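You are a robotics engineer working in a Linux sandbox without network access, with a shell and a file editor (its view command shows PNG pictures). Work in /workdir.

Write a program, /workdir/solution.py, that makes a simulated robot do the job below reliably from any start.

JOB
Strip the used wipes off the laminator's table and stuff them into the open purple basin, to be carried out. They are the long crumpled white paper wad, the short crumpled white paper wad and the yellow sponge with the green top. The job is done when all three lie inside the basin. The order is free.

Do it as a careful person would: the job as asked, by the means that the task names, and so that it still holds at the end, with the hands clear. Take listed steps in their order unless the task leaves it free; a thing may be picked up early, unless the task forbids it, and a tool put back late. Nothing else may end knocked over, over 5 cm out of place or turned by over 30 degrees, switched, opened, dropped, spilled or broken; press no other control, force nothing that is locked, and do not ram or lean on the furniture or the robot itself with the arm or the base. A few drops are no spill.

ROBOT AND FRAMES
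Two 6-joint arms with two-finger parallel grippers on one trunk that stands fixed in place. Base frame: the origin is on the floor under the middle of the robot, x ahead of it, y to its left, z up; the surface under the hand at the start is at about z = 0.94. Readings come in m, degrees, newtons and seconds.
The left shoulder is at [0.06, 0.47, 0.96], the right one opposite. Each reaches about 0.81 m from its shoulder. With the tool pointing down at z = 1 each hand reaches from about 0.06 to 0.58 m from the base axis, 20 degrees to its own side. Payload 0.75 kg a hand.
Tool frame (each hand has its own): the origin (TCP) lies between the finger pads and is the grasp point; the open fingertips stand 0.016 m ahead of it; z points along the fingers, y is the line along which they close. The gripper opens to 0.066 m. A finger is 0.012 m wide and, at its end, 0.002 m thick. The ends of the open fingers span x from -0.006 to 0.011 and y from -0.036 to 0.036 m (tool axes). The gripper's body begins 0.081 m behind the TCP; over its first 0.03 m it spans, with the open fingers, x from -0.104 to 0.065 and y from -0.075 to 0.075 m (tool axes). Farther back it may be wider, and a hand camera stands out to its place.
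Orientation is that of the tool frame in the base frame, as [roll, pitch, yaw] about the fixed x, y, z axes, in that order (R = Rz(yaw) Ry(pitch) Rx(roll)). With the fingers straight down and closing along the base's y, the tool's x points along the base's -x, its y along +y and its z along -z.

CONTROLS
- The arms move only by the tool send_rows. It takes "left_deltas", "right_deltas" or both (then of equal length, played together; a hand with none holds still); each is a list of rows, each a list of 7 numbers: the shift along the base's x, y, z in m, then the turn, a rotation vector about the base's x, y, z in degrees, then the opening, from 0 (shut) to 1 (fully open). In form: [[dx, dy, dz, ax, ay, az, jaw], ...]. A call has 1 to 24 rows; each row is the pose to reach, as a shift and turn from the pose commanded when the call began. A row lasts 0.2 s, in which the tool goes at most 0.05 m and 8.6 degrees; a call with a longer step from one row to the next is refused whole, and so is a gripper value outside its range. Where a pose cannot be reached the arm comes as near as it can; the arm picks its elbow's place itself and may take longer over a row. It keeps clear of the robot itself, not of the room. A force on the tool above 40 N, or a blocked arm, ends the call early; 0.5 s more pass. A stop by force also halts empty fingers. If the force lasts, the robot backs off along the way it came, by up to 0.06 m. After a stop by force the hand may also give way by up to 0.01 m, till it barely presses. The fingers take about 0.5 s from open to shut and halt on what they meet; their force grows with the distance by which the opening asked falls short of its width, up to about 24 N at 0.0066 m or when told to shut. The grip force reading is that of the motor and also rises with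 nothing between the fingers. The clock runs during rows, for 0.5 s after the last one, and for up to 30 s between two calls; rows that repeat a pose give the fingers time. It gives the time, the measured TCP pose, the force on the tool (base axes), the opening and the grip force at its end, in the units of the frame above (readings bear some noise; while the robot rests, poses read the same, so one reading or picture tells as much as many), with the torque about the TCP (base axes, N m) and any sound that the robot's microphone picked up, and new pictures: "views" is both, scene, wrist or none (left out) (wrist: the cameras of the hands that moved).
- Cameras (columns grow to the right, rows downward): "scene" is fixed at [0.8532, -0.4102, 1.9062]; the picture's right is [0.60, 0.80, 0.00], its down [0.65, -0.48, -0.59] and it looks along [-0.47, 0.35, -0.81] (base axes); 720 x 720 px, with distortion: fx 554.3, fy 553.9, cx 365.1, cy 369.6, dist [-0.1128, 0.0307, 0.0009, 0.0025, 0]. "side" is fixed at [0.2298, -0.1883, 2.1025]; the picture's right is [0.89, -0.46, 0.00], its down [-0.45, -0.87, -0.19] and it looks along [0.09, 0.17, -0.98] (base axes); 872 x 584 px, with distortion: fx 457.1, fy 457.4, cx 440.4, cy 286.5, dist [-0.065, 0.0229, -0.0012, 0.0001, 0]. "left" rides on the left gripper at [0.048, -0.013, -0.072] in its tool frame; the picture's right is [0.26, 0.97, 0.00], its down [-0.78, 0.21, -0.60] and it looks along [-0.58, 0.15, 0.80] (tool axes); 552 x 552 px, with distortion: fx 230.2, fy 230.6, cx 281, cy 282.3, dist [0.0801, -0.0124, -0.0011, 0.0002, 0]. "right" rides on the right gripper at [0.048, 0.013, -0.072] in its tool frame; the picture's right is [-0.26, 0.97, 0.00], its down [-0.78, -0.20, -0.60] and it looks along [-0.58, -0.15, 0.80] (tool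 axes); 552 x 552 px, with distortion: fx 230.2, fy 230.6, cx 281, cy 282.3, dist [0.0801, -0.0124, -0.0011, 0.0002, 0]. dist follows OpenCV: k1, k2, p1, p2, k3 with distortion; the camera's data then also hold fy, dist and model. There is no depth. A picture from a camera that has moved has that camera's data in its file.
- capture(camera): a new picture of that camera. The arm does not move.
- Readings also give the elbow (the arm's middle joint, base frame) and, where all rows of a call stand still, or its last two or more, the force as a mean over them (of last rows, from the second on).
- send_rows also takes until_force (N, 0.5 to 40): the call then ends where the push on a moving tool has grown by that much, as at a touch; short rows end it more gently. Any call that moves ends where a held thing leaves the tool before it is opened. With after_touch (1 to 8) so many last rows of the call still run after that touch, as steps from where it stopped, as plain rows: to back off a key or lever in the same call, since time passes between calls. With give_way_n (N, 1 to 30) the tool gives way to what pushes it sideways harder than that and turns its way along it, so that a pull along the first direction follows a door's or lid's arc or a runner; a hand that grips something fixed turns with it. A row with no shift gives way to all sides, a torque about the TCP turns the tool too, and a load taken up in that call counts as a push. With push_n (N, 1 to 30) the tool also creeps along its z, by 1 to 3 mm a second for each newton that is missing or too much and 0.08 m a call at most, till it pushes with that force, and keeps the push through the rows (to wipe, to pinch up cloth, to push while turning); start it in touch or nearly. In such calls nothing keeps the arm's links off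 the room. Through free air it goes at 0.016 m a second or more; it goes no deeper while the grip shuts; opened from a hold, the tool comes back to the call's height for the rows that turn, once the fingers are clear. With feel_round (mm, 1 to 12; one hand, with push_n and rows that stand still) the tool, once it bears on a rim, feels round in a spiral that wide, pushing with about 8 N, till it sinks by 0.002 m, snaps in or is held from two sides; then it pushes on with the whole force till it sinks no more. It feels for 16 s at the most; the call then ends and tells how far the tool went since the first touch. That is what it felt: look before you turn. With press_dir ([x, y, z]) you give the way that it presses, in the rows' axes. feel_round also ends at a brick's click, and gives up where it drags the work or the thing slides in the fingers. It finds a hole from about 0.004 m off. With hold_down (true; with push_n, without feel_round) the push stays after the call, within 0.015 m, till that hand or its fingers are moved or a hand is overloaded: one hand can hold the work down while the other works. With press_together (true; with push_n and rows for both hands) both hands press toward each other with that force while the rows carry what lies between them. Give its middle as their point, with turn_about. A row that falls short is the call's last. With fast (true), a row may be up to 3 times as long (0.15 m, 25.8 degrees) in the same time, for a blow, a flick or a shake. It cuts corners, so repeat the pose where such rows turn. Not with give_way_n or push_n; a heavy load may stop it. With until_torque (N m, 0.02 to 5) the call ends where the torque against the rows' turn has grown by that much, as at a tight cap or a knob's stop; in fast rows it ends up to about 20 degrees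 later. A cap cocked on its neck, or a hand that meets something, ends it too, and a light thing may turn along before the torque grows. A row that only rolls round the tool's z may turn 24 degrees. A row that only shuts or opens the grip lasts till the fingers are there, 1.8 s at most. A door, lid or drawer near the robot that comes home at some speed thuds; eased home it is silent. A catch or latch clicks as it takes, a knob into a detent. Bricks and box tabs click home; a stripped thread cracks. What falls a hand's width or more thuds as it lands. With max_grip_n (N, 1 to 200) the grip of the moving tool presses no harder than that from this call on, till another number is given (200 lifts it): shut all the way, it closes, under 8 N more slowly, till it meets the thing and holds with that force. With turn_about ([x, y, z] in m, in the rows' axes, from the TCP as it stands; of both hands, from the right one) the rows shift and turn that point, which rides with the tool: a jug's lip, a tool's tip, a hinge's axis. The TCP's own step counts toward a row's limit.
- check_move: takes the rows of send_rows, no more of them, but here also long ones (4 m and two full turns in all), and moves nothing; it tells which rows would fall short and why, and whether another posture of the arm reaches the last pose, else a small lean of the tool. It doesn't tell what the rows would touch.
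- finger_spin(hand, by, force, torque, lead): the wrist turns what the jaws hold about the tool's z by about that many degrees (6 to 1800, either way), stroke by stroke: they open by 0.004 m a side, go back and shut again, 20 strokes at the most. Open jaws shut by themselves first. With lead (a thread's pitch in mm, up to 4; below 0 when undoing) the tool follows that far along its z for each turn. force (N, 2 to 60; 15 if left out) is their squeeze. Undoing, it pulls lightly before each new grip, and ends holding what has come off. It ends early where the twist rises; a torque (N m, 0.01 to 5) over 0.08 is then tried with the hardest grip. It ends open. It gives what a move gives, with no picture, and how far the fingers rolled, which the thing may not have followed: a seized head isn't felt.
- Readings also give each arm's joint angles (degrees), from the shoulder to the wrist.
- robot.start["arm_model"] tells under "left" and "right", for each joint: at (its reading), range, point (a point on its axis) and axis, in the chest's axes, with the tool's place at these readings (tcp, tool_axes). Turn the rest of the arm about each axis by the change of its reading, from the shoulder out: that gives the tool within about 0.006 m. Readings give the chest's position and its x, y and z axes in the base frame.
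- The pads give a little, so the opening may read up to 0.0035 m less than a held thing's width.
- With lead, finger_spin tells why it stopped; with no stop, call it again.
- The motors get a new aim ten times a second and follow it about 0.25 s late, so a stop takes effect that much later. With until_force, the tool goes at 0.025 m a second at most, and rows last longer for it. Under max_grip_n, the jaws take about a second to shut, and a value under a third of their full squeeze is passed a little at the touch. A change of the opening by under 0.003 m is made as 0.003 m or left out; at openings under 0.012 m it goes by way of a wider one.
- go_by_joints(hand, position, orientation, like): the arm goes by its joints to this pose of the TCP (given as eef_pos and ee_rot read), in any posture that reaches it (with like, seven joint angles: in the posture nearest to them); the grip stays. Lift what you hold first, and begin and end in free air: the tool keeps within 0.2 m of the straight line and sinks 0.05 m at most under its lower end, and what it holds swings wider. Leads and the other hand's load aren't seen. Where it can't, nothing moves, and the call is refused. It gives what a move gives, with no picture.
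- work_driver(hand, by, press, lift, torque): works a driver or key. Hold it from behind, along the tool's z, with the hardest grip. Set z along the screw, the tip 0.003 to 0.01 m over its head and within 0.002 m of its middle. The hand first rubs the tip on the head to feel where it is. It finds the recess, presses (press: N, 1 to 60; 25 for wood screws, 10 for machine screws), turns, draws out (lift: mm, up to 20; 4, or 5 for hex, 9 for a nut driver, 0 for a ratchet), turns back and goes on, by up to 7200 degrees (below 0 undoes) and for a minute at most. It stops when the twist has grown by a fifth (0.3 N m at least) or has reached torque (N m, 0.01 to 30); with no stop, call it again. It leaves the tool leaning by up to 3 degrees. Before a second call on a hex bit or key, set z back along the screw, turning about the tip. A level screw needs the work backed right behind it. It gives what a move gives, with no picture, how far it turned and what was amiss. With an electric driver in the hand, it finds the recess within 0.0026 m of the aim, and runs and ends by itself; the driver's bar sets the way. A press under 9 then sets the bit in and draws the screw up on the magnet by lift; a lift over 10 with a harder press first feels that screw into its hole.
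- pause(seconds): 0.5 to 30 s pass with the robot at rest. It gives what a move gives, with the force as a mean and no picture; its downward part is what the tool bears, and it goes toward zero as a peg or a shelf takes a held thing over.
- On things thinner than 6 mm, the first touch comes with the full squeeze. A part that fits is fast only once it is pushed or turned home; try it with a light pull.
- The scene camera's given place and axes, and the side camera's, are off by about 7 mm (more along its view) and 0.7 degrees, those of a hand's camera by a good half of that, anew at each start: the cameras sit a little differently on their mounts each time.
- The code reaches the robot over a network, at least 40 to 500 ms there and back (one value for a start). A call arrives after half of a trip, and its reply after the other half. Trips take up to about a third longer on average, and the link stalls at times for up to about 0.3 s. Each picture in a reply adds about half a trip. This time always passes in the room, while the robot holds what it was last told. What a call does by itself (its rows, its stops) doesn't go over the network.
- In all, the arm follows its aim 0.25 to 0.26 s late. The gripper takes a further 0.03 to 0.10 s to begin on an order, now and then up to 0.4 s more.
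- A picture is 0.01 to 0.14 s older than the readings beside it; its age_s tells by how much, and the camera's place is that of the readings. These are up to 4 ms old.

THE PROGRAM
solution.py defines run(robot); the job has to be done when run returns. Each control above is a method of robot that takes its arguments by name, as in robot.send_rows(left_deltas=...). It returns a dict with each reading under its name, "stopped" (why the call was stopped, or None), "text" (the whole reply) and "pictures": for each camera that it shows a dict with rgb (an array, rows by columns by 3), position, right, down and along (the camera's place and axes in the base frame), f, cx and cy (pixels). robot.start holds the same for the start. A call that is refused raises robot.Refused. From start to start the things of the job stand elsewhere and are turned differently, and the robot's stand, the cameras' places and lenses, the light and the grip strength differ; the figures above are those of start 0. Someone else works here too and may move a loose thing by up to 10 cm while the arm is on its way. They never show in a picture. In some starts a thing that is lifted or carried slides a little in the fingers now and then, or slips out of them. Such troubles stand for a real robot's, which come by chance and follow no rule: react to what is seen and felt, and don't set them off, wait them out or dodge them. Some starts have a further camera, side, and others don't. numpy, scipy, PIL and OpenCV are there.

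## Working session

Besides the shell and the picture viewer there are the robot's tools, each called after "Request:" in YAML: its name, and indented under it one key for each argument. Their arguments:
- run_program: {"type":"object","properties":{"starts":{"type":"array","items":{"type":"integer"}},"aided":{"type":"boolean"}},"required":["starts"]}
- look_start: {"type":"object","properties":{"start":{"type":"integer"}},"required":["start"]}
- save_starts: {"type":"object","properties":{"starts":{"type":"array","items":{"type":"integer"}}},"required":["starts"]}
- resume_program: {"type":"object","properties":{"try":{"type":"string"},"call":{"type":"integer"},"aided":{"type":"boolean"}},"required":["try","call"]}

Start 0 reads:
clock: 0.0
left_eef_pos: [0.3002, 0.4699, 1.158]
left_ee_rot: [179.9, -0.4, -179.9]
left_wrist_force: [0.2, -0.1, 1.1]
left_torque: [-0.02, 0.03, 0.01]
left_opening: 0.0659
left_grip_force: 0.0
left_joint angles: [0.1, -19.3, 0.0, 90.9, -0.1, 108.8, 0.1]
left_elbow: [0.017, 0.4699, 1.2629]
right_eef_pos: [0.3006, -0.4697, 1.1583]
right_ee_rot: [179.8, -0.4, 179.9]
right_wrist_force: [-1.2, -0.3, -0.8]
right_torque: [0.0, -0.07, 0.04]
right_opening: 0.0659
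right_grip_force: 0.0
right_joint angles: [0.0, -19.2, 0.0, 90.8, 0.2, 108.9, 0.0]
right_elbow: [0.0172, -0.47, 1.263]
chest position: [-0.0001, 0.0001, 0.96]
chest axes: [[1.0, 0.0, 0.0], [0.0, 1.0, 0.0], [0.0, 0.0, 1.0]]
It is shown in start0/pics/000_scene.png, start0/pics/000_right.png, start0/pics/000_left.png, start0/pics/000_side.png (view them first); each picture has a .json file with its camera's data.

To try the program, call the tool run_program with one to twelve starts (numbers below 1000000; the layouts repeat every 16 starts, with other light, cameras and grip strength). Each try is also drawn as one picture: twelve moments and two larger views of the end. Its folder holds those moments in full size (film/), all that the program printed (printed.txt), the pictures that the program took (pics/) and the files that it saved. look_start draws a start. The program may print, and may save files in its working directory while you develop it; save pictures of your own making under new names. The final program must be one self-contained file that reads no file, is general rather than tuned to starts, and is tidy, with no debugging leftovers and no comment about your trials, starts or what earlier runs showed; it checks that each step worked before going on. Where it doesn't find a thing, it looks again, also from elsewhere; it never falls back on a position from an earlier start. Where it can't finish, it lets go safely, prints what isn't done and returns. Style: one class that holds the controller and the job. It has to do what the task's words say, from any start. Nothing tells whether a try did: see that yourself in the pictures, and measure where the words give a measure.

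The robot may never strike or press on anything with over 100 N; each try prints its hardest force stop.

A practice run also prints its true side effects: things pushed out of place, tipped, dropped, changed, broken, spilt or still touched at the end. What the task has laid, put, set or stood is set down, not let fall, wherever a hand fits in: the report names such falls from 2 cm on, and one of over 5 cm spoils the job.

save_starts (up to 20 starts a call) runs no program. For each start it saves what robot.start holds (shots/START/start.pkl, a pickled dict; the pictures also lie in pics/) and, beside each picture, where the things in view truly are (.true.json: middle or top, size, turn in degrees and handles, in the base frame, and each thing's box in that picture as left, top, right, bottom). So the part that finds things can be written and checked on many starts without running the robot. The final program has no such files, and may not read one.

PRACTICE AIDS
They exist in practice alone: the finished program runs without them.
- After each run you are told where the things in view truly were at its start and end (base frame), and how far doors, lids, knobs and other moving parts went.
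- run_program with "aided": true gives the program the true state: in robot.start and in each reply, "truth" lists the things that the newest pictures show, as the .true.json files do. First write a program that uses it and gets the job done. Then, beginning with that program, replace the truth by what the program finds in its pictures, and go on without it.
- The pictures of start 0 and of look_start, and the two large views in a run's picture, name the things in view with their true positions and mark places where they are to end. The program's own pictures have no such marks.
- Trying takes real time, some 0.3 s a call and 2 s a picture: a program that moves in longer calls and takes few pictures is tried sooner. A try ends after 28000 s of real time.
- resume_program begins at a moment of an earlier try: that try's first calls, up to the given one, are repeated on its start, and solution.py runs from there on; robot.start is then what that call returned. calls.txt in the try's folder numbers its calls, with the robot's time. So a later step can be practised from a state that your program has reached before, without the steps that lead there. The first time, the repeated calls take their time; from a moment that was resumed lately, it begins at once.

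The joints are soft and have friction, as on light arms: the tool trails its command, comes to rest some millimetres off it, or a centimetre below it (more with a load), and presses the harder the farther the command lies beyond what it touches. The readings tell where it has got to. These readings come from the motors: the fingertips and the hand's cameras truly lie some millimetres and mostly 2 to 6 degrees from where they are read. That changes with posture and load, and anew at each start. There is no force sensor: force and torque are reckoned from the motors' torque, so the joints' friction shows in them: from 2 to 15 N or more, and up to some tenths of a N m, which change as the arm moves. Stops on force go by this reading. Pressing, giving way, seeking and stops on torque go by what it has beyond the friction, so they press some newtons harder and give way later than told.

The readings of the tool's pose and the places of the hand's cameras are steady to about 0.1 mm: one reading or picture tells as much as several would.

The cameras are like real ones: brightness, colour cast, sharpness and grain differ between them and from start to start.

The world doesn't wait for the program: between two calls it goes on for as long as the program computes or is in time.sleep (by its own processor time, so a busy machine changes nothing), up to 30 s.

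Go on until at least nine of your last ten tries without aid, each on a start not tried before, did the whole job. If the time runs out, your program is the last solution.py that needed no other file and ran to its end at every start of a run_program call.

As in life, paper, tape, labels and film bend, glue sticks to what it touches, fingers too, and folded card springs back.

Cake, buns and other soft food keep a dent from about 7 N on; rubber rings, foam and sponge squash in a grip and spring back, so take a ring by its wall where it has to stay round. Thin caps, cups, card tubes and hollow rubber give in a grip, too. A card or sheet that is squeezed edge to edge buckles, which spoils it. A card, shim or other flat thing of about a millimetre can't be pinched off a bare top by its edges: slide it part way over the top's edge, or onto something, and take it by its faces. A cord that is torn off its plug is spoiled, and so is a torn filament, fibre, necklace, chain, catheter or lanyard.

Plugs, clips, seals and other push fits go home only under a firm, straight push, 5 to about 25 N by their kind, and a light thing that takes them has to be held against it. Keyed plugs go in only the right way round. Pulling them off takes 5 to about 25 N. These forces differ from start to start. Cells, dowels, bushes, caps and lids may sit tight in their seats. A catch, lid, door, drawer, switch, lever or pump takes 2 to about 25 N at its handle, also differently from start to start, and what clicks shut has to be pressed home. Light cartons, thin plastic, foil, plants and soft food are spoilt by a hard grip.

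```bash
cd /workdir; ls -laR . | head -50; for f in start0/pics/*.json; do echo $f; cat $f; echo; done; nproc; python3 -c "import cv2, scipy, numpy; print(cv2.__version__, scipy.__version__, numpy.__version__)"; pip list 2>/dev/null
```

```text
.:
total 16
drwxr-xr-x  4 agent agent 4096 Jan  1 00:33 .
drwxr-xr-x 22 root  root  4096 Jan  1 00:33 ..
drwxr-xr-x  2 agent agent 4096 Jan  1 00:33 pics
drwxr-xr-x  3 agent agent 4096 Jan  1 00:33 start0

./pics:
total 8
drwxr-xr-x 2 agent agent 4096 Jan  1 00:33 .
drwxr-xr-x 4 agent agent 4096 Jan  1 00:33 ..

./start0:
total 12
drwxr-xr-x 3 agent agent 4096 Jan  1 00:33 .
drwxr-xr-x 4 agent agent 4096 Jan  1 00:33 ..
drwxr-xr-x 2 agent agent 4096 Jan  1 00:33 pics

./start0/pics:
total 2284
drwxr-xr-x 2 agent agent   4096 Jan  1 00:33 .
drwxr-xr-x 3 agent agent   4096 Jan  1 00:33 ..
-rw-r--r-- 1 agent agent    274 Jan  1  1970 000_left.json
-rw-r--r-- 1 agent agent 477368 Jan  1  1970 000_left.png
-rw-r--r-- 1 agent agent    279 Jan  1  1970 000_right.json
-rw-r--r-- 1 agent agent 405226 Jan  1  1970 000_right.png
-rw-r--r-- 1 agent agent    274 Jan  1  1970 000_scene.json
-rw-r--r-- 1 agent agent 636757 Jan  1  1970 000_scene.png
-rw-r--r-- 1 agent agent    277 Jan  1  1970 000_side.json
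-rw-r--r-- 1 agent agent 788037 Jan  1  1970 000_side.png
start0/pics/000_left.json
{"position": [0.2526, 0.4564, 1.2302], "right": [-0.2588, 0.966, 0.002], "down": [0.7789, 0.2074, 0.5918], "along": [0.5712, 0.1547, -0.8061], "f": 230.2, "cx": 281.0, "cy": 282.3, "fy": 230.6, "dist": [0.0801, -0.0124, -0.0011, 0.0002, 0], "model": "radial", "age_s": 0.02}
start0/pics/000_right.json
{"position": [0.2525, -0.4568, 1.231], "right": [0.2565, 0.9666, -0.0006], "down": [0.7793, -0.2064, 0.5917], "along": [0.5718, -0.1522, -0.8062], "f": 230.2, "cx": 281.0, "cy": 282.3, "fy": 230.6, "dist": [0.0801, -0.0124, -0.0011, 0.0002, 0], "model": "radial", "age_s": 0.017}
start0/pics/000_scene.json
{"position": [0.8532, -0.4102, 1.9062], "right": [0.5973, 0.802, 0.0], "down": [0.6464, -0.4814, -0.592], "along": [-0.4748, 0.3536, -0.8059], "f": 554.3, "cx": 365.1, "cy": 369.6, "fy": 553.9, "dist": [-0.1128, 0.0307, 0.0009, 0.0025, 0], "model": "radial", "age_s": 0.044}
start0/pics/000_side.json
{"position": [0.2298, -0.1883, 2.1025], "right": [0.8875, -0.4608, 0.0], "down": [-0.4526, -0.8716, -0.1884], "along": [0.0868, 0.1672, -0.9821], "f": 457.1, "cx": 440.4, "cy": 286.5, "fy": 457.4, "dist": [-0.065, 0.0229, -0.0012, 0.0001, 0], "model": "radial", "age_s": 0.048}
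2
4.12.0 1.16.1 2.3.5
```

View /workdir/start0/pics/000_scene.png

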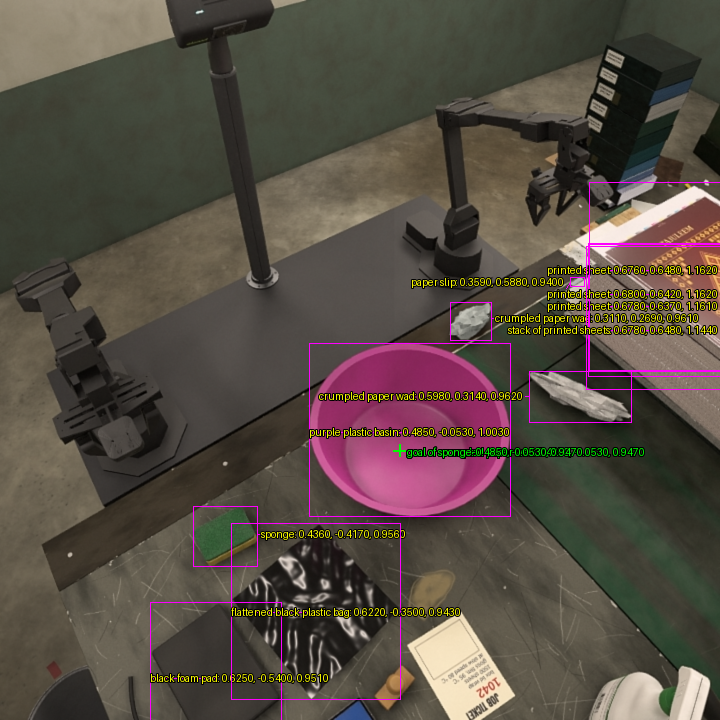

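View /workdir/start0/pics/000_side.png

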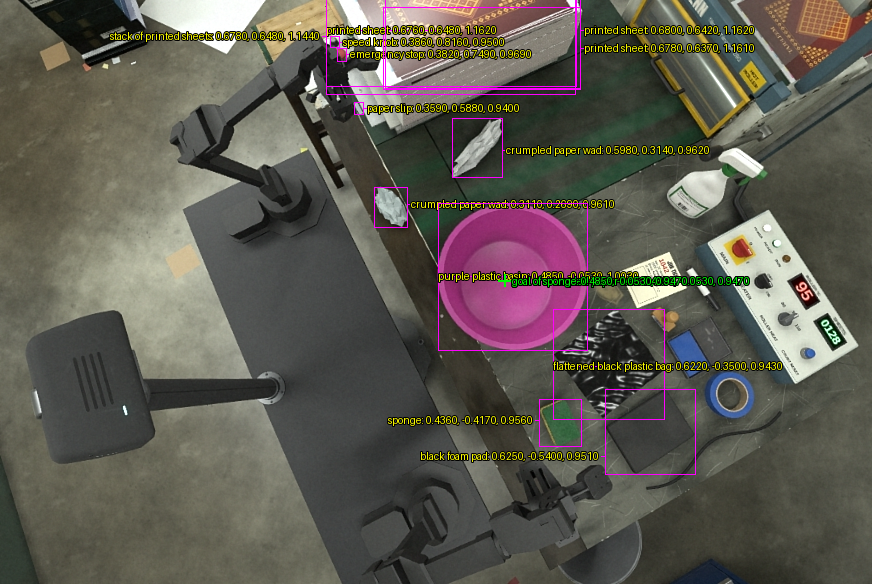

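View /workdir/start0/pics/000_left.png

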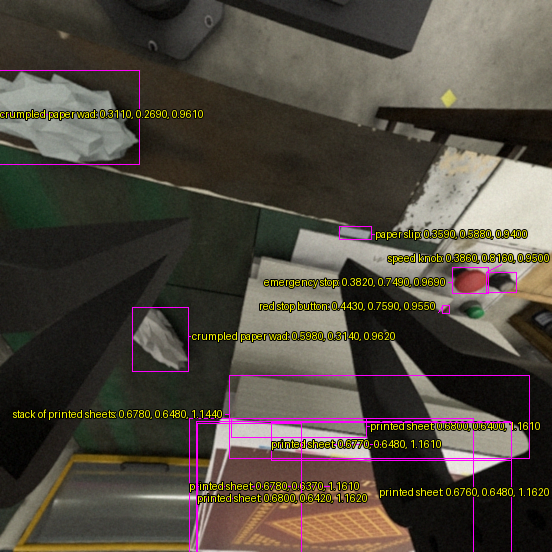

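View /workdir/start0/pics/000_right.png

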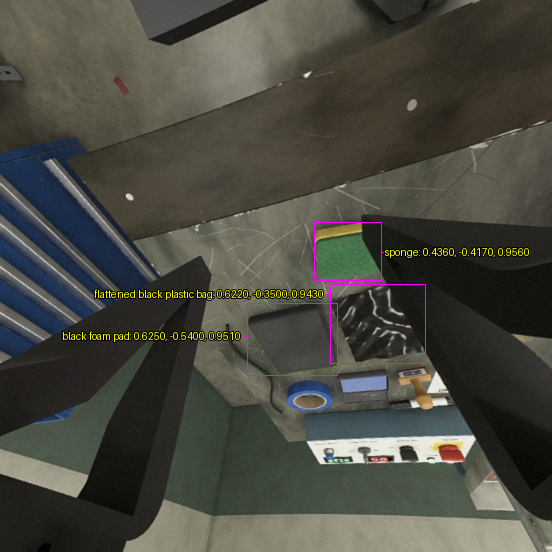

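Request:
save_starts:
  starts: [0,1,2,3,4,5,6,7,8,9,10,11,12,13,14,15]

```text
shots/0: start.pkl, pics/000_scene.true.json, pics/000_right.true.json, pics/000_left.true.json, pics/000_side.true.json
shots/1: start.pkl, pics/000_scene.true.json, pics/000_right.true.json, pics/000_left.true.json, pics/000_side.true.json
shots/2: start.pkl, pics/000_scene.true.json, pics/000_right.true.json, pics/000_left.true.json, pics/000_side.true.json
shots/3: start.pkl, pics/000_scene.true.json, pics/000_right.true.json, pics/000_left.true.json, pics/000_side.true.json
shots/4: start.pkl, pics/000_scene.true.json, pics/000_right.true.json, pics/000_left.true.json, pics/000_side.true.json
shots/5: start.pkl, pics/000_scene.true.json, pics/000_right.true.json, pics/000_left.true.json, pics/000_side.true.json
shots/6: start.pkl, pics/000_scene.true.json, pics/000_right.true.json, pics/000_left.true.json, pics/000_side.true.json
shots/7: start.pkl, pics/000_scene.true.json, pics/000_right.true.json, pics/000_left.true.json, pics/000_side.true.json
shots/8: start.pkl, pics/000_scene.true.json, pics/000_right.true.json, pics/000_left.true.json, pics/000_side.true.json
shots/9: start.pkl, pics/000_scene.true.json, pics/000_right.true.json, pics/000_left.true.json, pics/000_side.true.json
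shots/10: start.pkl, pics/000_scene.true.json, pics/000_right.true.json, pics/000_left.true.json, pics/000_side.true.json
shots/11: start.pkl, pics/000_scene.true.json, pics/000_right.true.json, pics/000_left.true.json, pics/000_side.true.json
shots/12: start.pkl, pics/000_scene.true.json, pics/000_right.true.json, pics/000_left.true.json, pics/000_side.true.json
shots/13: start.pkl, pics/000_scene.true.json, pics/000_right.true.json, pics/000_left.true.json, pics/000_side.true.json
shots/14: start.pkl, pics/000_scene.true.json, pics/000_right.true.json, pics/000_left.true.json, pics/000_side.true.json
shots/15: start.pkl, pics/000_scene.true.json, pics/000_right.true.json, pics/000_left.true.json, pics/000_side.true.json
```

```bash
cd /workdir; ls shots/*/pics | head -40; python3 -c "
import pickle,json
s=pickle.load(open('shots/0/start.pkl','rb'))
for k,v in s.items():
    if k=='pictures':
        for c,p in v.items(): print(c,{a:(b if a!='rgb' else b.shape) for a,b in p.items()})
    else: print(k,':',v)
print(open('shots/0/pics/000_scene.true.json').read())
"
```

```text
shots/0/pics:
000_left.json
000_left.png
000_left.true.json
000_right.json
000_right.png
000_right.true.json
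000_scene.json
000_scene.png
000_scene.true.json
000_side.json
000_side.png
000_side.true.json

shots/1/pics:
000_left.json
000_left.png
000_left.true.json
000_right.json
000_right.png
000_right.true.json
000_scene.json
000_scene.png
000_scene.true.json
000_side.json
000_side.png
000_side.true.json

shots/10/pics:
000_left.json
000_left.png
000_left.true.json
000_right.json
000_right.png
000_right.true.json
000_scene.json
000_scene.png
000_scene.true.json
000_side.json
000_side.png
stopped : None
text : clock: 0.0
left_eef_pos: [0.3002, 0.4699, 1.158]
left_ee_rot: [179.9, -0.4, -179.9]
left_wrist_force: [0.2, -0.1, 1.1]
left_torque: [-0.02, 0.03, 0.01]
left_opening: 0.0659
left_grip_force: 0.0
left_joint angles: [0.1, -19.3, 0.0, 90.9, -0.1, 108.8, 0.1]
left_elbow: [0.017, 0.4699, 1.2629]
right_eef_pos: [0.3006, -0.4697, 1.1583]
right_ee_rot: [179.8, -0.4, 179.9]
right_wrist_force: [-1.2, -0.3, -0.8]
right_torque: [0.0, -0.07, 0.04]
right_opening: 0.0659
right_grip_force: 0.0
right_joint angles: [0.0, -19.2, 0.0, 90.8, 0.2, 108.9, 0.0]
right_elbow: [0.0172, -0.47, 1.263]
chest position: [-0.0001, 0.0001, 0.96]
chest axes: [[1.0, 0.0, 0.0], [0.0, 1.0, 0.0], [0.0, 0.0, 1.0]]
clock : 0.0
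left_eef_pos : [0.3002, 0.4699, 1.158]
left_ee_rot : [179.9, -0.4, -179.9]
left_wrist_force : [0.2, -0.1, 1.1]
left_torque : [-0.02, 0.03, 0.01]
left_opening : 0.0659
left_grip_force : 0.0
left_joint angles : [0.1, -19.3, 0.0, 90.9, -0.1, 108.8, 0.1]
left_elbow : [0.017, 0.4699, 1.2629]
right_eef_pos : [0.3006, -0.4697, 1.1583]
right_ee_rot : [179.8, -0.4, 179.9]
right_wrist_force : [-1.2, -0.3, -0.8]
right_torque : [0.0, -0.07, 0.04]
right_opening : 0.0659
right_grip_force : 0.0
right_joint angles : [0.0, -19.2, 0.0, 90.8, 0.2, 108.9, 0.0]
right_elbow : [0.0172, -0.47, 1.263]
chest position : [-0.0001, 0.0001, 0.96]
chest axes : [[1.0, 0.0, 0.0], [0.0, 1.0, 0.0], [0.0, 0.0, 1.0]]
scene {'position': array([ 0.8532, -0.4102,  1.9062]), 'right': array([0.5973, 0.802 , 0.    ]), 'down': array([ 0.6464, -0.4814, -0.592 ]), 'along': array([-0.4748,  0.3536, -0.8059]), 'f': 554.3, 'cx': 365.1, 'cy': 369.6, 'fy': 553.9, 'dist': array([-0.1128,  0.0307,  0.0009,  0.0025,  0.    ]), 'model': 'radial', 'age_s': 0.044, 'rgb': (720, 720, 3)}
right {'position': array([ 0.2525, -0.4568,  1.231 ]), 'right': array([ 2.565e-01,  9.666e-01, -6.000e-04]), 'down': array([ 0.7793, -0.2064,  0.5917]), 'along': array([ 0.5718, -0.1522, -0.8062]), 'f': 230.2, 'cx': 281.0, 'cy': 282.3, 'fy': 230.6, 'dist': array([ 0.0801, -0.0124, -0.0011,  0.0002,  0.    ]), 'model': 'radial', 'age_s': 0.017, 'rgb': (552, 552, 3)}
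left {'position': array([0.2526, 0.4564, 1.2302]), 'right': array([-0.2588,  0.966 ,  0.002 ]), 'down': array([0.7789, 0.2074, 0.5918]), 'along': array([ 0.5712,  0.1547, -0.8061]), 'f': 230.2, 'cx': 281.0, 'cy': 282.3, 'fy': 230.6, 'dist': array([ 0.0801, -0.0124, -0.0011,  0.0002,  0.    ]), 'model': 'radial', 'age_s': 0.02, 'rgb': (552, 552, 3)}
side {'position': array([ 0.2298, -0.1883,  2.1025]), 'right': array([ 0.8875, -0.4608,  0.    ]), 'down': array([-0.4526, -0.8716, -0.1884]), 'along': array([ 0.0868,  0.1672, -0.9821]), 'f': 457.1, 'cx': 440.4, 'cy': 286.5, 'fy': 457.4, 'dist': array([-0.065 ,  0.0229, -0.0012,  0.0001,  0.    ]), 'model': 'radial', 'age_s': 0.048, 'rgb': (584, 872, 3)}
arm_model : {'left': {'at': [0.1, -19.29, 0.0, 90.88, -0.12, 108.85, 0.14], 'range': [[-175.0, 175.0], [-104.0, 70.0], [0.0, 0.0], [2.0, 178.0], [-175.0, 175.0], [-105.0, 126.0], [-175.0, 175.0]], 'point': [[0.06, 0.47, -0.048], [0.06, 0.47, 0.0], [0.06, 0.47, 0.0], [0.0171, 0.4701, 0.3028], [0.2069, 0.4697, 0.366], [0.3018, 0.4696, 0.3976], [0.301, 0.4698, 0.2928]], 'axis': [[0.0, 0.0, -1.0], [0.0018, 1.0, 0.0], [0.0, 0.0, 0.0], [0.0018, 1.0, 0.0], [-0.9488, 0.0017, -0.3158], [0.0011, 1.0, 0.002], [0.0076, -0.002, 1.0]], 'slides': [False, False, False, False, False, False, False], 'tcp': [0.3003, 0.47, 0.1978], 'tool_axes': [[-1.0, -0.002, 0.0068], [-0.002, 1.0, 0.0021], [-0.0068, 0.002, -1.0]]}, 'right': {'at': [-0.03, -19.23, 0.0, 90.75, 0.16, 108.89, 0.04], 'range': [[-175.0, 175.0], [-104.0, 70.0], [0.0, 0.0], [2.0, 178.0], [-175.0, 175.0], [-105.0, 126.0], [-175.0, 175.0]], 'point': [[0.06, -0.47, -0.0481], [0.06, -0.47, 0.0], [0.06, -0.47, 0.0], [0.0174, -0.47, 0.3029], [0.2071, -0.4701, 0.3663], [0.3019, -0.4701, 0.398], [0.3012, -0.4699, 0.2932]], 'axis': [[0.0, 0.0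, 1.0], [0.0006, 1.0, 0.0], [0.0, 0.0, 0.0], [0.0006, 1.0, 0.0], [0.9484, -0.0005, 0.317], [-0.0003, 1.0, 0.0027], [-0.0072, 0.0027, -1.0]], 'slides': [False, False, False, False, False, False, False], 'tcp': [0.3006, -0.4696, 0.1982], 'tool_axes': [[-1.0, 0.0012, 0.0064], [0.0012, 1.0, 0.0027], [-0.0064, 0.0027, -1.0]]}}
{"time_s": 0.0, "things": [{"name": "crumpled paper wad", "centre": [0.311, 0.269, 0.961], "size": [0.125, 0.065, 0.042], "yaw": -84.0, "tilt": 0, "foot_top_z": [0.94, 0.982], "box": [450, 302, 491, 340]}, {"name": "purple plastic basin", "centre": [0.485, -0.053, 1.003], "size": [0.352, 0.343, 0.127], "yaw": -90.0, "tilt": 0, "foot_top_z": [0.94, 1.067], "box": [309, 343, 510, 516]}, {"name": "crumpled paper wad", "centre": [0.598, 0.314, 0.962], "size": [0.223, 0.057, 0.045], "yaw": -157.0, "tilt": 0, "foot_top_z": [0.94, 0.985], "box": [529, 371, 631, 422]}, {"name": "sponge", "centre": [0.436, -0.417, 0.956], "corners": [[0.47, -0.375, 0.943], [0.41, -0.37, 0.943], [0.402, -0.459, 0.957], [0.462, -0.464, 0.943]], "top_z": 0.972, "box": [193, 506, 257, 566]}, {"name": "paper slip", "centre": [0.359, 0.588, 0.94], "corners": [[0.365, 0.568, 0.94], [0.365, 0.608, 0.94], [0.354, 0.608, 0.94], [0.354, 0.568, 0.94]], "top_z": 0.94, "own_corners": [[0.354, 0.608, 0.94], [0.354, 0.568, 0.94], [0.365, 0.568, 0.94], [0.365, 0.608, 0.94]], "lies_open": 1.0, "box": [570, 277, 584, 286]}, {"name": "emergency stop", "centre": [0.382, 0.749, 0.969], "handles": [[0.382, 0.749, 0.974]], "moves": "slides", "axis": [0.0, 0.0, -1.0], "now": 0.0, "shut_open": [0.0, 0.007]}, {"name": "red stop button", "centre": [0.443, 0.759, 0.955], "handles": [[0.443, 0.759, 0.961]], "moves": "slides", "axis": [0.0, 0.0, -1.0], "now": -0.0, "shut_open": [0.0, 0.005]}, {"name": "black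 foam pad", "centre": [0.625, -0.54, 0.951], "corners": [[0.716, -0.598, 0.953], [0.709, -0.473, 0.95], [0.534, -0.482, 0.953], [0.541, -0.607, 0.953]], "top_z": 0.962, "box": [150, 602, 281, 757]}, {"name": "flattened black plastic bag", "centre": [0.622, -0.35, 0.943], "corners": [[0.738, -0.433, 0.94], [0.708, -0.24, 0.948], [0.507, -0.267, 0.94], [0.537, -0.46, 0.948]], "top_z": 0.948, "own_corners": [[0.507, -0.267, 0.94], [0.537, -0.46, 0.948], [0.738, -0.433, 0.94], [0.708, -0.24, 0.948]], "lies_open": 0.97, "box": [231, 523, 400, 699]}, {"name": "speed knob", "centre": [0.386, 0.816, 0.95], "handles": [[0.386, 0.816, 0.954]], "moves": "turns", "axis": [0.0, 0.0, -1.0], "pivot": [0.386, 0.816, 0.941], "now": 0.0, "shut_open": [-135.0, 135.0]}, {"name": "printed sheet", "centre": [0.678, 0.637, 1.161], "corners": [[0.944, 0.812, 1.162], [0.425, 0.83, 1.162], [0.412, 0.461, 1.161], [0.931, 0.443, 1.161]], "top_z": 1.162, "own_corners": [[0.425, 0.83, 1.162], [0.412, 0.461, 1.161], [0.931, 0.443, 1.161], [0.944, 0.812, 1.162]], "lies_open": 1.0, "box": [588, 243, 756, 376]}, {"name": "printed sheet", "centre": [0.676, 0.648, 1.162], "corners": [[0.941, 0.826, 1.163], [0.421, 0.84, 1.163], [0.411, 0.47, 1.162], [0.931, 0.456, 1.162]], "top_z": 1.163, "own_corners": [[0.421, 0.84, 1.163], [0.411, 0.47, 1.162], [0.931, 0.456, 1.162], [0.941, 0.826, 1.163]], "lies_open": 1.0, "box": [589, 182, 756, 370]}, {"name": "printed sheet", "centre": [0.68, 0.64, 1.161], "corners": [[0.948, 0.814, 1.161], [0.429, 0.837, 1.161], [0.412, 0.467, 1.16], [0.931, 0.444, 1.16]], "top_z": 1.161, "own_corners": [[0.429, 0.837, 1.161], [0.412, 0.467, 1.16], [0.931, 0.444, 1.16], [0.948, 0.814, 1.161]], "lies_open": 1.0}, {"name": "printed sheet", "centre": [0.677, 0.648, 1.161], "corners":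 [[0.933, 0.458, 1.16], [0.941, 0.828, 1.161], [0.421, 0.839, 1.161], [0.413, 0.469, 1.16]], "top_z": 1.161, "own_corners": [[0.421, 0.839, 1.161], [0.413, 0.469, 1.16], [0.933, 0.458, 1.16], [0.941, 0.828, 1.161]], "lies_open": 1.0}, {"name": "printed sheet", "centre": [0.68, 0.642, 1.162], "corners": [[0.939, 0.456, 1.162], [0.941, 0.826, 1.163], [0.421, 0.829, 1.163], [0.419, 0.459, 1.162]], "top_z": 1.163, "own_corners": [[0.421, 0.829, 1.163], [0.419, 0.459, 1.162], [0.939, 0.456, 1.162], [0.941, 0.826, 1.163]], "lies_open": 1.0, "box": [589, 244, 756, 371]}, {"name": "stack of printed sheets", "centre": [0.678, 0.648, 1.144], "size": [0.37, 0.524, 0.032], "yaw": -91.0, "tilt": 0, "foot_top_z": [1.128, 1.161], "box": [586, 246, 756, 389]}]}
```

```bash
cd /workdir; cat > tools_truth.py <<'E'
import pickle,json,glob
import numpy as np
def truth(i):
    out={}
    things=[]
    for f in sorted(glob.glob(f'shots/{i}/pics/*.true.json')):
        for t in json.load(open(f))['things']:
            key=(t['name'],tuple(t['centre']))
            out[key]=t
    return list(out.values())
if __name__=='__main__':
  for i in range(16):
    s=pickle.load(open(f'shots/{i}/start.pkl','rb'))
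    print('---',i,list(s['pictures']),s['left_eef_pos'],s['right_eef_pos'],s['chest position'], s['pictures']['scene']['position'], s['pictures']['scene']['rgb'].shape, s['pictures']['scene']['f'])
    for t in truth(i):
        if t['name'] in('crumpled paper wad','purple plastic basin','stack of printed sheets'):
            print('  ',t['name'],t['centre'],t['size'],t['yaw'],t['foot_top_z'])
        elif t['name']=='sponge':
            c=np.array(t['corners']); a=c[1]-c[0]; b=c[2]-c[1]
            if np.linalg.norm(a)<np.linalg.norm(b): a,b=b,a
            print('  ',t['name'],t['centre'],round(np.linalg.norm(a[:2]),3),round(np.linalg.norm(b[:2]),3),round(np.degrees(np.arctan2(a[1],a[0]))),t['top_z'])
        elif 'sheet' not in t['name'] and 'moves' not in t: print('      ',t['name'],t['centre'])
E
python3 tools_truth.py
python3 -c "
import cv2,numpy as np
for cam in ['scene','side']:
  ims=[]
  for i in range(16):
    im=cv2.imread(f'shots/{i}/pics/000_{cam}.png')
    if im is None: continue
    im=cv2.resize(im,(500,500) if cam=='scene' else (500,335),interpolation=cv2.INTER_AREA); cv2.putText(im,str(i),(10,30),0,1,(0,255,255),2); ims.append(im)
  while len(ims)%4: ims.append(ims[0]*0)
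  cv2.imwrite(f'/tmp/m_{cam}.png',np.vstack([np.hstack(ims[k:k+4]) for k in range(0,len(ims),4)]))
"
```

```text
--- 0 ['scene', 'right', 'left', 'side'] [0.3002, 0.4699, 1.158] [0.3006, -0.4697, 1.1583] [-0.0001, 0.0001, 0.96] [ 0.8532 -0.4102  1.9062] (720, 720, 3) 554.3
   crumpled paper wad [0.311, 0.269, 0.961] [0.125, 0.065, 0.042] -84.0 [0.94, 0.982]
   purple plastic basin [0.485, -0.053, 1.003] [0.352, 0.343, 0.127] -90.0 [0.94, 1.067]
   crumpled paper wad [0.598, 0.314, 0.962] [0.223, 0.057, 0.045] -157.0 [0.94, 0.985]
   sponge [0.436, -0.417, 0.956] 0.089 0.06 -95 0.972
       paper slip [0.359, 0.588, 0.94]
       black foam pad [0.625, -0.54, 0.951]
       flattened black plastic bag [0.622, -0.35, 0.943]
   stack of printed sheets [0.678, 0.648, 1.144] [0.37, 0.524, 0.032] -91.0 [1.128, 1.161]
--- 1 ['scene', 'right', 'left', 'side'] [0.3007, 0.4704, 1.1582] [0.3003, -0.4699, 1.1584] [-0.0, 0.0, 0.96] [ 1.0084 -0.1556  1.9167] (720, 720, 3) 563.9
   crumpled paper wad [0.428, 0.223, 0.961] [0.125, 0.065, 0.042] 119.0 [0.94, 0.982]
   purple plastic basin [0.495, -0.046, 1.003] [0.352, 0.343, 0.127] -89.0 [0.94, 1.067]
   crumpled paper wad [0.628, 0.328, 0.962] [0.223, 0.057, 0.045] 158.0 [0.94, 0.985]
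   sponge [0.419, -0.362, 0.956] 0.09 0.06 151 0.972
       paper slip [0.409, 0.588, 0.94]
       black foam pad [0.675, -0.54, 0.951]
       flattened black plastic bag [0.672, -0.35, 0.943]
--- 2 ['scene', 'right', 'left', 'side'] [0.3008, 0.4705, 1.1584] [0.3003, -0.4697, 1.1586] [-0.0, -0.0001, 0.9599] [1.3119 0.6272 1.8928] (720, 720, 3) 864.2
   crumpled paper wad [0.44, 0.267, 0.961] [0.125, 0.065, 0.042] 122.0 [0.94, 0.982]
   purple plastic basin [0.437, 0.001, 1.003] [0.352, 0.343, 0.127] 1.0 [0.94, 1.067]
   crumpled paper wad [0.651, 0.33, 0.962] [0.223, 0.057, 0.045] -179.0 [0.94, 0.985]
   sponge [0.303, -0.348, 0.956] 0.09 0.06 90 0.972
       paper slip [0.359, 0.638, 0.94]
       black foam pad [0.625, -0.49, 0.951]
       flattened black plastic bag [0.622, -0.3, 0.943]
   stack of printed sheets [0.678, 0.698, 1.144] [0.37, 0.524, 0.032] -91.0 [1.128, 1.161]
--- 3 ['scene', 'right', 'left', 'side'] [0.3001, 0.4701, 1.1585] [0.3005, -0.4696, 1.1583] [-0.0001, -0.0001, 0.96] [0.3845 0.5734 1.9143] (720, 720, 3) 653.7
   crumpled paper wad [0.414, 0.244, 0.961] [0.125, 0.065, 0.042] -32.0 [0.94, 0.982]
   purple plastic basin [0.485, -0.053, 1.003] [0.352, 0.343, 0.127] -90.0 [0.94, 1.067]
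   crumpled paper wad [0.656, 0.301, 0.962] [0.223, 0.057, 0.045] 115.0 [0.94, 0.985]
   sponge [0.341, -0.359, 0.956] 0.09 0.061 -149 0.972
       paper slip [0.359, 0.588, 0.94]
       black foam pad [0.625, -0.54, 0.951]
       flattened black plastic bag [0.622, -0.35, 0.943]
   stack of printed sheets [0.678, 0.648, 1.144] [0.37, 0.524, 0.032] -91.0 [1.128, 1.161]
--- 4 ['scene', 'right', 'left', 'side'] [0.3001, 0.4699, 1.1577] [0.3003, -0.4703, 1.1585] [-0.0001, 0.0002, 0.9601] [1.3053 0.0845 1.6796] (720, 720, 3) 594.2
   crumpled paper wad [0.461, 0.337, 0.961] [0.125, 0.065, 0.042] 125.0 [0.94, 0.982]
   purple plastic basin [0.535, -0.003, 1.003] [0.352, 0.343, 0.127] -90.0 [0.94, 1.067]
   crumpled paper wad [0.703, 0.357, 0.962] [0.223, 0.057, 0.045] -92.0 [0.94, 0.985]
   sponge [0.423, -0.383, 0.956] 0.09 0.059 159 0.972
       paper slip [0.409, 0.638, 0.94]
       black foam pad [0.675, -0.49, 0.951]
--- 5 ['scene', 'right', 'left', 'side'] [0.3001, 0.4703, 1.1581] [0.3002, -0.4696, 1.1586] [-0.0, -0.0002, 0.9599] [0.0296 0.6575 1.6806] (720, 720, 3) 566.9
   crumpled paper wad [0.38, 0.183, 0.961] [0.125, 0.065, 0.042] 9.0 [0.94, 0.982]
   purple plastic basin [0.535, -0.053, 1.003] [0.352, 0.343, 0.127] -90.0 [0.94, 1.067]
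   crumpled paper wad [0.75, 0.33, 0.962] [0.223, 0.057, 0.045] -164.0 [0.94, 0.985]
   sponge [0.477, -0.399, 0.956] 0.09 0.059 -178 0.972
       paper slip [0.409, 0.588, 0.94]
       black foam pad [0.675, -0.54, 0.951]
       flattened black plastic bag [0.672, -0.35, 0.943]
--- 6 ['scene', 'right', 'left', 'side'] [0.3006, 0.4703, 1.1576] [0.3005, -0.4703, 1.1583] [-0.0002, -0.0, 0.96] [0.3393 0.6169 1.9062] (720, 720, 3) 686.4
   crumpled paper wad [0.441, 0.213, 0.961] [0.125, 0.065, 0.042] -175.0 [0.94, 0.982]
   purple plastic basin [0.485, -0.053, 1.003] [0.352, 0.343, 0.127] -90.0 [0.94, 1.067]
   crumpled paper wad [0.627, 0.263, 0.962] [0.223, 0.057, 0.045] 98.0 [0.94, 0.985]
   sponge [0.403, -0.43, 0.956] 0.089 0.06 -117 0.972
       paper slip [0.359, 0.588, 0.94]
       black foam pad [0.625, -0.54, 0.951]
       flattened black plastic bag [0.622, -0.35, 0.943]
   stack of printed sheets [0.678, 0.648, 1.144] [0.37, 0.524, 0.032] -91.0 [1.128, 1.161]
--- 7 ['scene', 'right', 'left', 'side'] [0.3003, 0.4705, 1.1582] [0.3004, -0.4697, 1.1587] [0.0002, -0.0003, 0.9599] [0.7355 0.5242 1.9023] (720, 720, 3) 646.7
   crumpled paper wad [0.385, 0.331, 0.961] [0.125, 0.065, 0.042] 146.0 [0.94, 0.982]
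   purple plastic basin [0.483, 0.02, 1.003] [0.352, 0.343, 0.127] -3.0 [0.94, 1.067]
   crumpled paper wad [0.66, 0.253, 0.962] [0.223, 0.057, 0.045] -4.0 [0.94, 0.985]
   sponge [0.431, -0.385, 0.956] 0.089 0.059 -154 0.972
       paper slip [0.359, 0.638, 0.94]
       black foam pad [0.625, -0.49, 0.951]
       flattened black plastic bag [0.622, -0.3, 0.943]
   stack of printed sheets [0.678, 0.698, 1.144] [0.37, 0.524, 0.032] -91.0 [1.128, 1.161]
--- 8 ['scene', 'right', 'left', 'side'] [0.3004, 0.4699, 1.1583] [0.3006, -0.4697, 1.1582] [-0.0002, -0.0, 0.96] [0.8696 0.4943 1.8699] (720, 720, 3) 622.2
   crumpled paper wad [0.359, 0.393, 0.961] [0.125, 0.065, 0.042] -48.0 [0.94, 0.982]
   purple plastic basin [0.554, 0.034, 1.003] [0.352, 0.343, 0.127] -173.0 [0.94, 1.067]
   crumpled paper wad [0.606, 0.356, 0.962] [0.223, 0.057, 0.045] 5.0 [0.94, 0.985]
   sponge [0.343, -0.339, 0.956] 0.09 0.06 -179 0.972
       paper slip [0.359, 0.688, 0.94]
       black foam pad [0.625, -0.44, 0.951]
       flattened black plastic bag [0.622, -0.25, 0.943]
--- 9 ['scene', 'right', 'left', 'side'] [0.3001, 0.4699, 1.1581] [0.3003, -0.4703, 1.1583] [-0.0, 0.0, 0.9599] [1.1719 0.1306 1.6685] (720, 720, 3) 579.0
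   crumpled paper wad [0.385, 0.221, 0.961] [0.125, 0.065, 0.042] 45.0 [0.94, 0.982]
   purple plastic basin [0.485, -0.053, 1.003] [0.352, 0.343, 0.127] -90.0 [0.94, 1.067]
   crumpled paper wad [0.572, 0.343, 0.962] [0.223, 0.057, 0.045] -40.0 [0.94, 0.985]
   sponge [0.374, -0.353, 0.956] 0.09 0.06 -119 0.972
       paper slip [0.359, 0.588, 0.94]
       black foam pad [0.625, -0.54, 0.951]
       flattened black plastic bag [0.622, -0.35, 0.943]
   stack of printed sheets [0.678, 0.648, 1.144] [0.37, 0.524, 0.032] -91.0 [1.128, 1.161]
--- 10 ['scene', 'right', 'left', 'side'] [0.3, 0.4703, 1.1587] [0.3004, -0.47, 1.1586] [0.0001, 0.0, 0.96] [1.2602 0.2819 1.6544] (720, 720, 3) 635.3
   crumpled paper wad [0.412, 0.368, 0.961] [0.125, 0.065, 0.042] 98.0 [0.94, 0.982]
   purple plastic basin [0.521, -0.008, 1.003] [0.352, 0.343, 0.127] 2.0 [0.94, 1.067]
   crumpled paper wad [0.693, 0.297, 0.962] [0.223, 0.057, 0.045] 160.0 [0.94, 0.985]
   sponge [0.4, -0.362, 0.956] 0.09 0.059 -118 0.972
       paper slip [0.409, 0.638, 0.94]
       black foam pad [0.675, -0.49, 0.951]
--- 11 ['scene', 'right', 'left', 'side'] [0.3001, 0.4701, 1.1577] [0.3005, -0.47, 1.158] [0.0001, -0.0001, 0.9601] [1.2747 0.0967 1.7833] (720, 720, 3) 559.7
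   crumpled paper wad [0.446, 0.352, 0.961] [0.125, 0.065, 0.042] -124.0 [0.94, 0.982]
   purple plastic basin [0.485, 0.047, 1.003] [0.352, 0.343, 0.127] -90.0 [0.94, 1.067]
   crumpled paper wad [0.694, 0.455, 0.962] [0.223, 0.057, 0.045] 4.0 [0.94, 0.985]
   sponge [0.442, -0.311, 0.956] 0.089 0.06 162 0.972
       paper slip [0.359, 0.688, 0.94]
       black foam pad [0.625, -0.44, 0.951]
       flattened black plastic bag [0.622, -0.25, 0.943]
--- 12 ['scene', 'right', 'left', 'side'] [0.3006, 0.4699, 1.158] [0.3002, -0.4702, 1.1583] [-0.0, -0.0, 0.9599] [1.2145 0.0418 1.6564] (720, 720, 3) 548.4
   crumpled paper wad [0.307, 0.21, 0.961] [0.125, 0.065, 0.042] 31.0 [0.94, 0.982]
   purple plastic basin [0.485, -0.053, 1.003] [0.352, 0.343, 0.127] -90.0 [0.94, 1.067]
   crumpled paper wad [0.565, 0.255, 0.962] [0.223, 0.057, 0.045] 54.0 [0.94, 0.985]
   sponge [0.437, -0.46, 0.956] 0.09 0.06 -91 0.972
       paper slip [0.359, 0.588, 0.94]
       black foam pad [0.625, -0.54, 0.951]
       flattened black plastic bag [0.622, -0.35, 0.943]
   stack of printed sheets [0.678, 0.648, 1.144] [0.37, 0.524, 0.032] -91.0 [1.128, 1.161]
--- 13 ['scene', 'right', 'left', 'side'] [0.3002, 0.4703, 1.1584] [0.3005, -0.4703, 1.1588] [-0.0002, -0.0001, 0.9601] [0.9899 0.1514 1.9633] (720, 720, 3) 607.5
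   crumpled paper wad [0.411, 0.307, 0.961] [0.125, 0.065, 0.042] 148.0 [0.94, 0.982]
   purple plastic basin [0.535, -0.003, 1.003] [0.352, 0.343, 0.127] -90.0 [0.94, 1.067]
   crumpled paper wad [0.635, 0.367, 0.962] [0.223, 0.057, 0.045] -109.0 [0.94, 0.985]
   sponge [0.446, -0.28, 0.956] 0.09 0.06 -169 0.972
       paper slip [0.409, 0.638, 0.94]
       black foam pad [0.675, -0.49, 0.951]
--- 14 ['scene', 'right', 'left', 'side'] [0.3005, 0.4701, 1.1575] [0.3003, -0.4703, 1.1585] [-0.0001, -0.0001, 0.9599] [0.3563 0.5311 1.9523] (720, 720, 3) 637.9
   crumpled paper wad [0.406, 0.288, 0.961] [0.125, 0.065, 0.042] 179.0 [0.94, 0.982]
   purple plastic basin [0.489, 0.032, 1.003] [0.352, 0.343, 0.127] 169.0 [0.94, 1.067]
   crumpled paper wad [0.728, 0.347, 0.962] [0.223, 0.057, 0.045] 154.0 [0.94, 0.985]
   sponge [0.437, -0.306, 0.956] 0.09 0.061 -121 0.972
       paper slip [0.409, 0.638, 0.94]
       black foam pad [0.675, -0.49, 0.951]
--- 15 ['scene', 'right', 'left', 'side'] [0.3005, 0.47, 1.1578] [0.3006, -0.4703, 1.1585] [0.0001, -0.0001, 0.9598] [ 1.0985 -0.2599  1.7947] (720, 720, 3) 576.0
   crumpled paper wad [0.33, 0.21, 0.961] [0.125, 0.065, 0.042] -45.0 [0.94, 0.982]
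   purple plastic basin [0.383, -0.074, 1.003] [0.352, 0.343, 0.127] -5.0 [0.94, 1.067]
   crumpled paper wad [0.59, 0.273, 0.962] [0.223, 0.057, 0.045] 56.0 [0.94, 0.985]
   sponge [0.435, -0.463, 0.956] 0.09 0.06 -166 0.972
       paper slip [0.359, 0.538, 0.94]
       flattened black plastic bag [0.622, -0.4, 0.943]
   stack of printed sheets [0.678, 0.598, 1.144] [0.37, 0.524, 0.032] -91.0 [1.128, 1.161]
       black foam pad [0.625, -0.59, 0.951]
```

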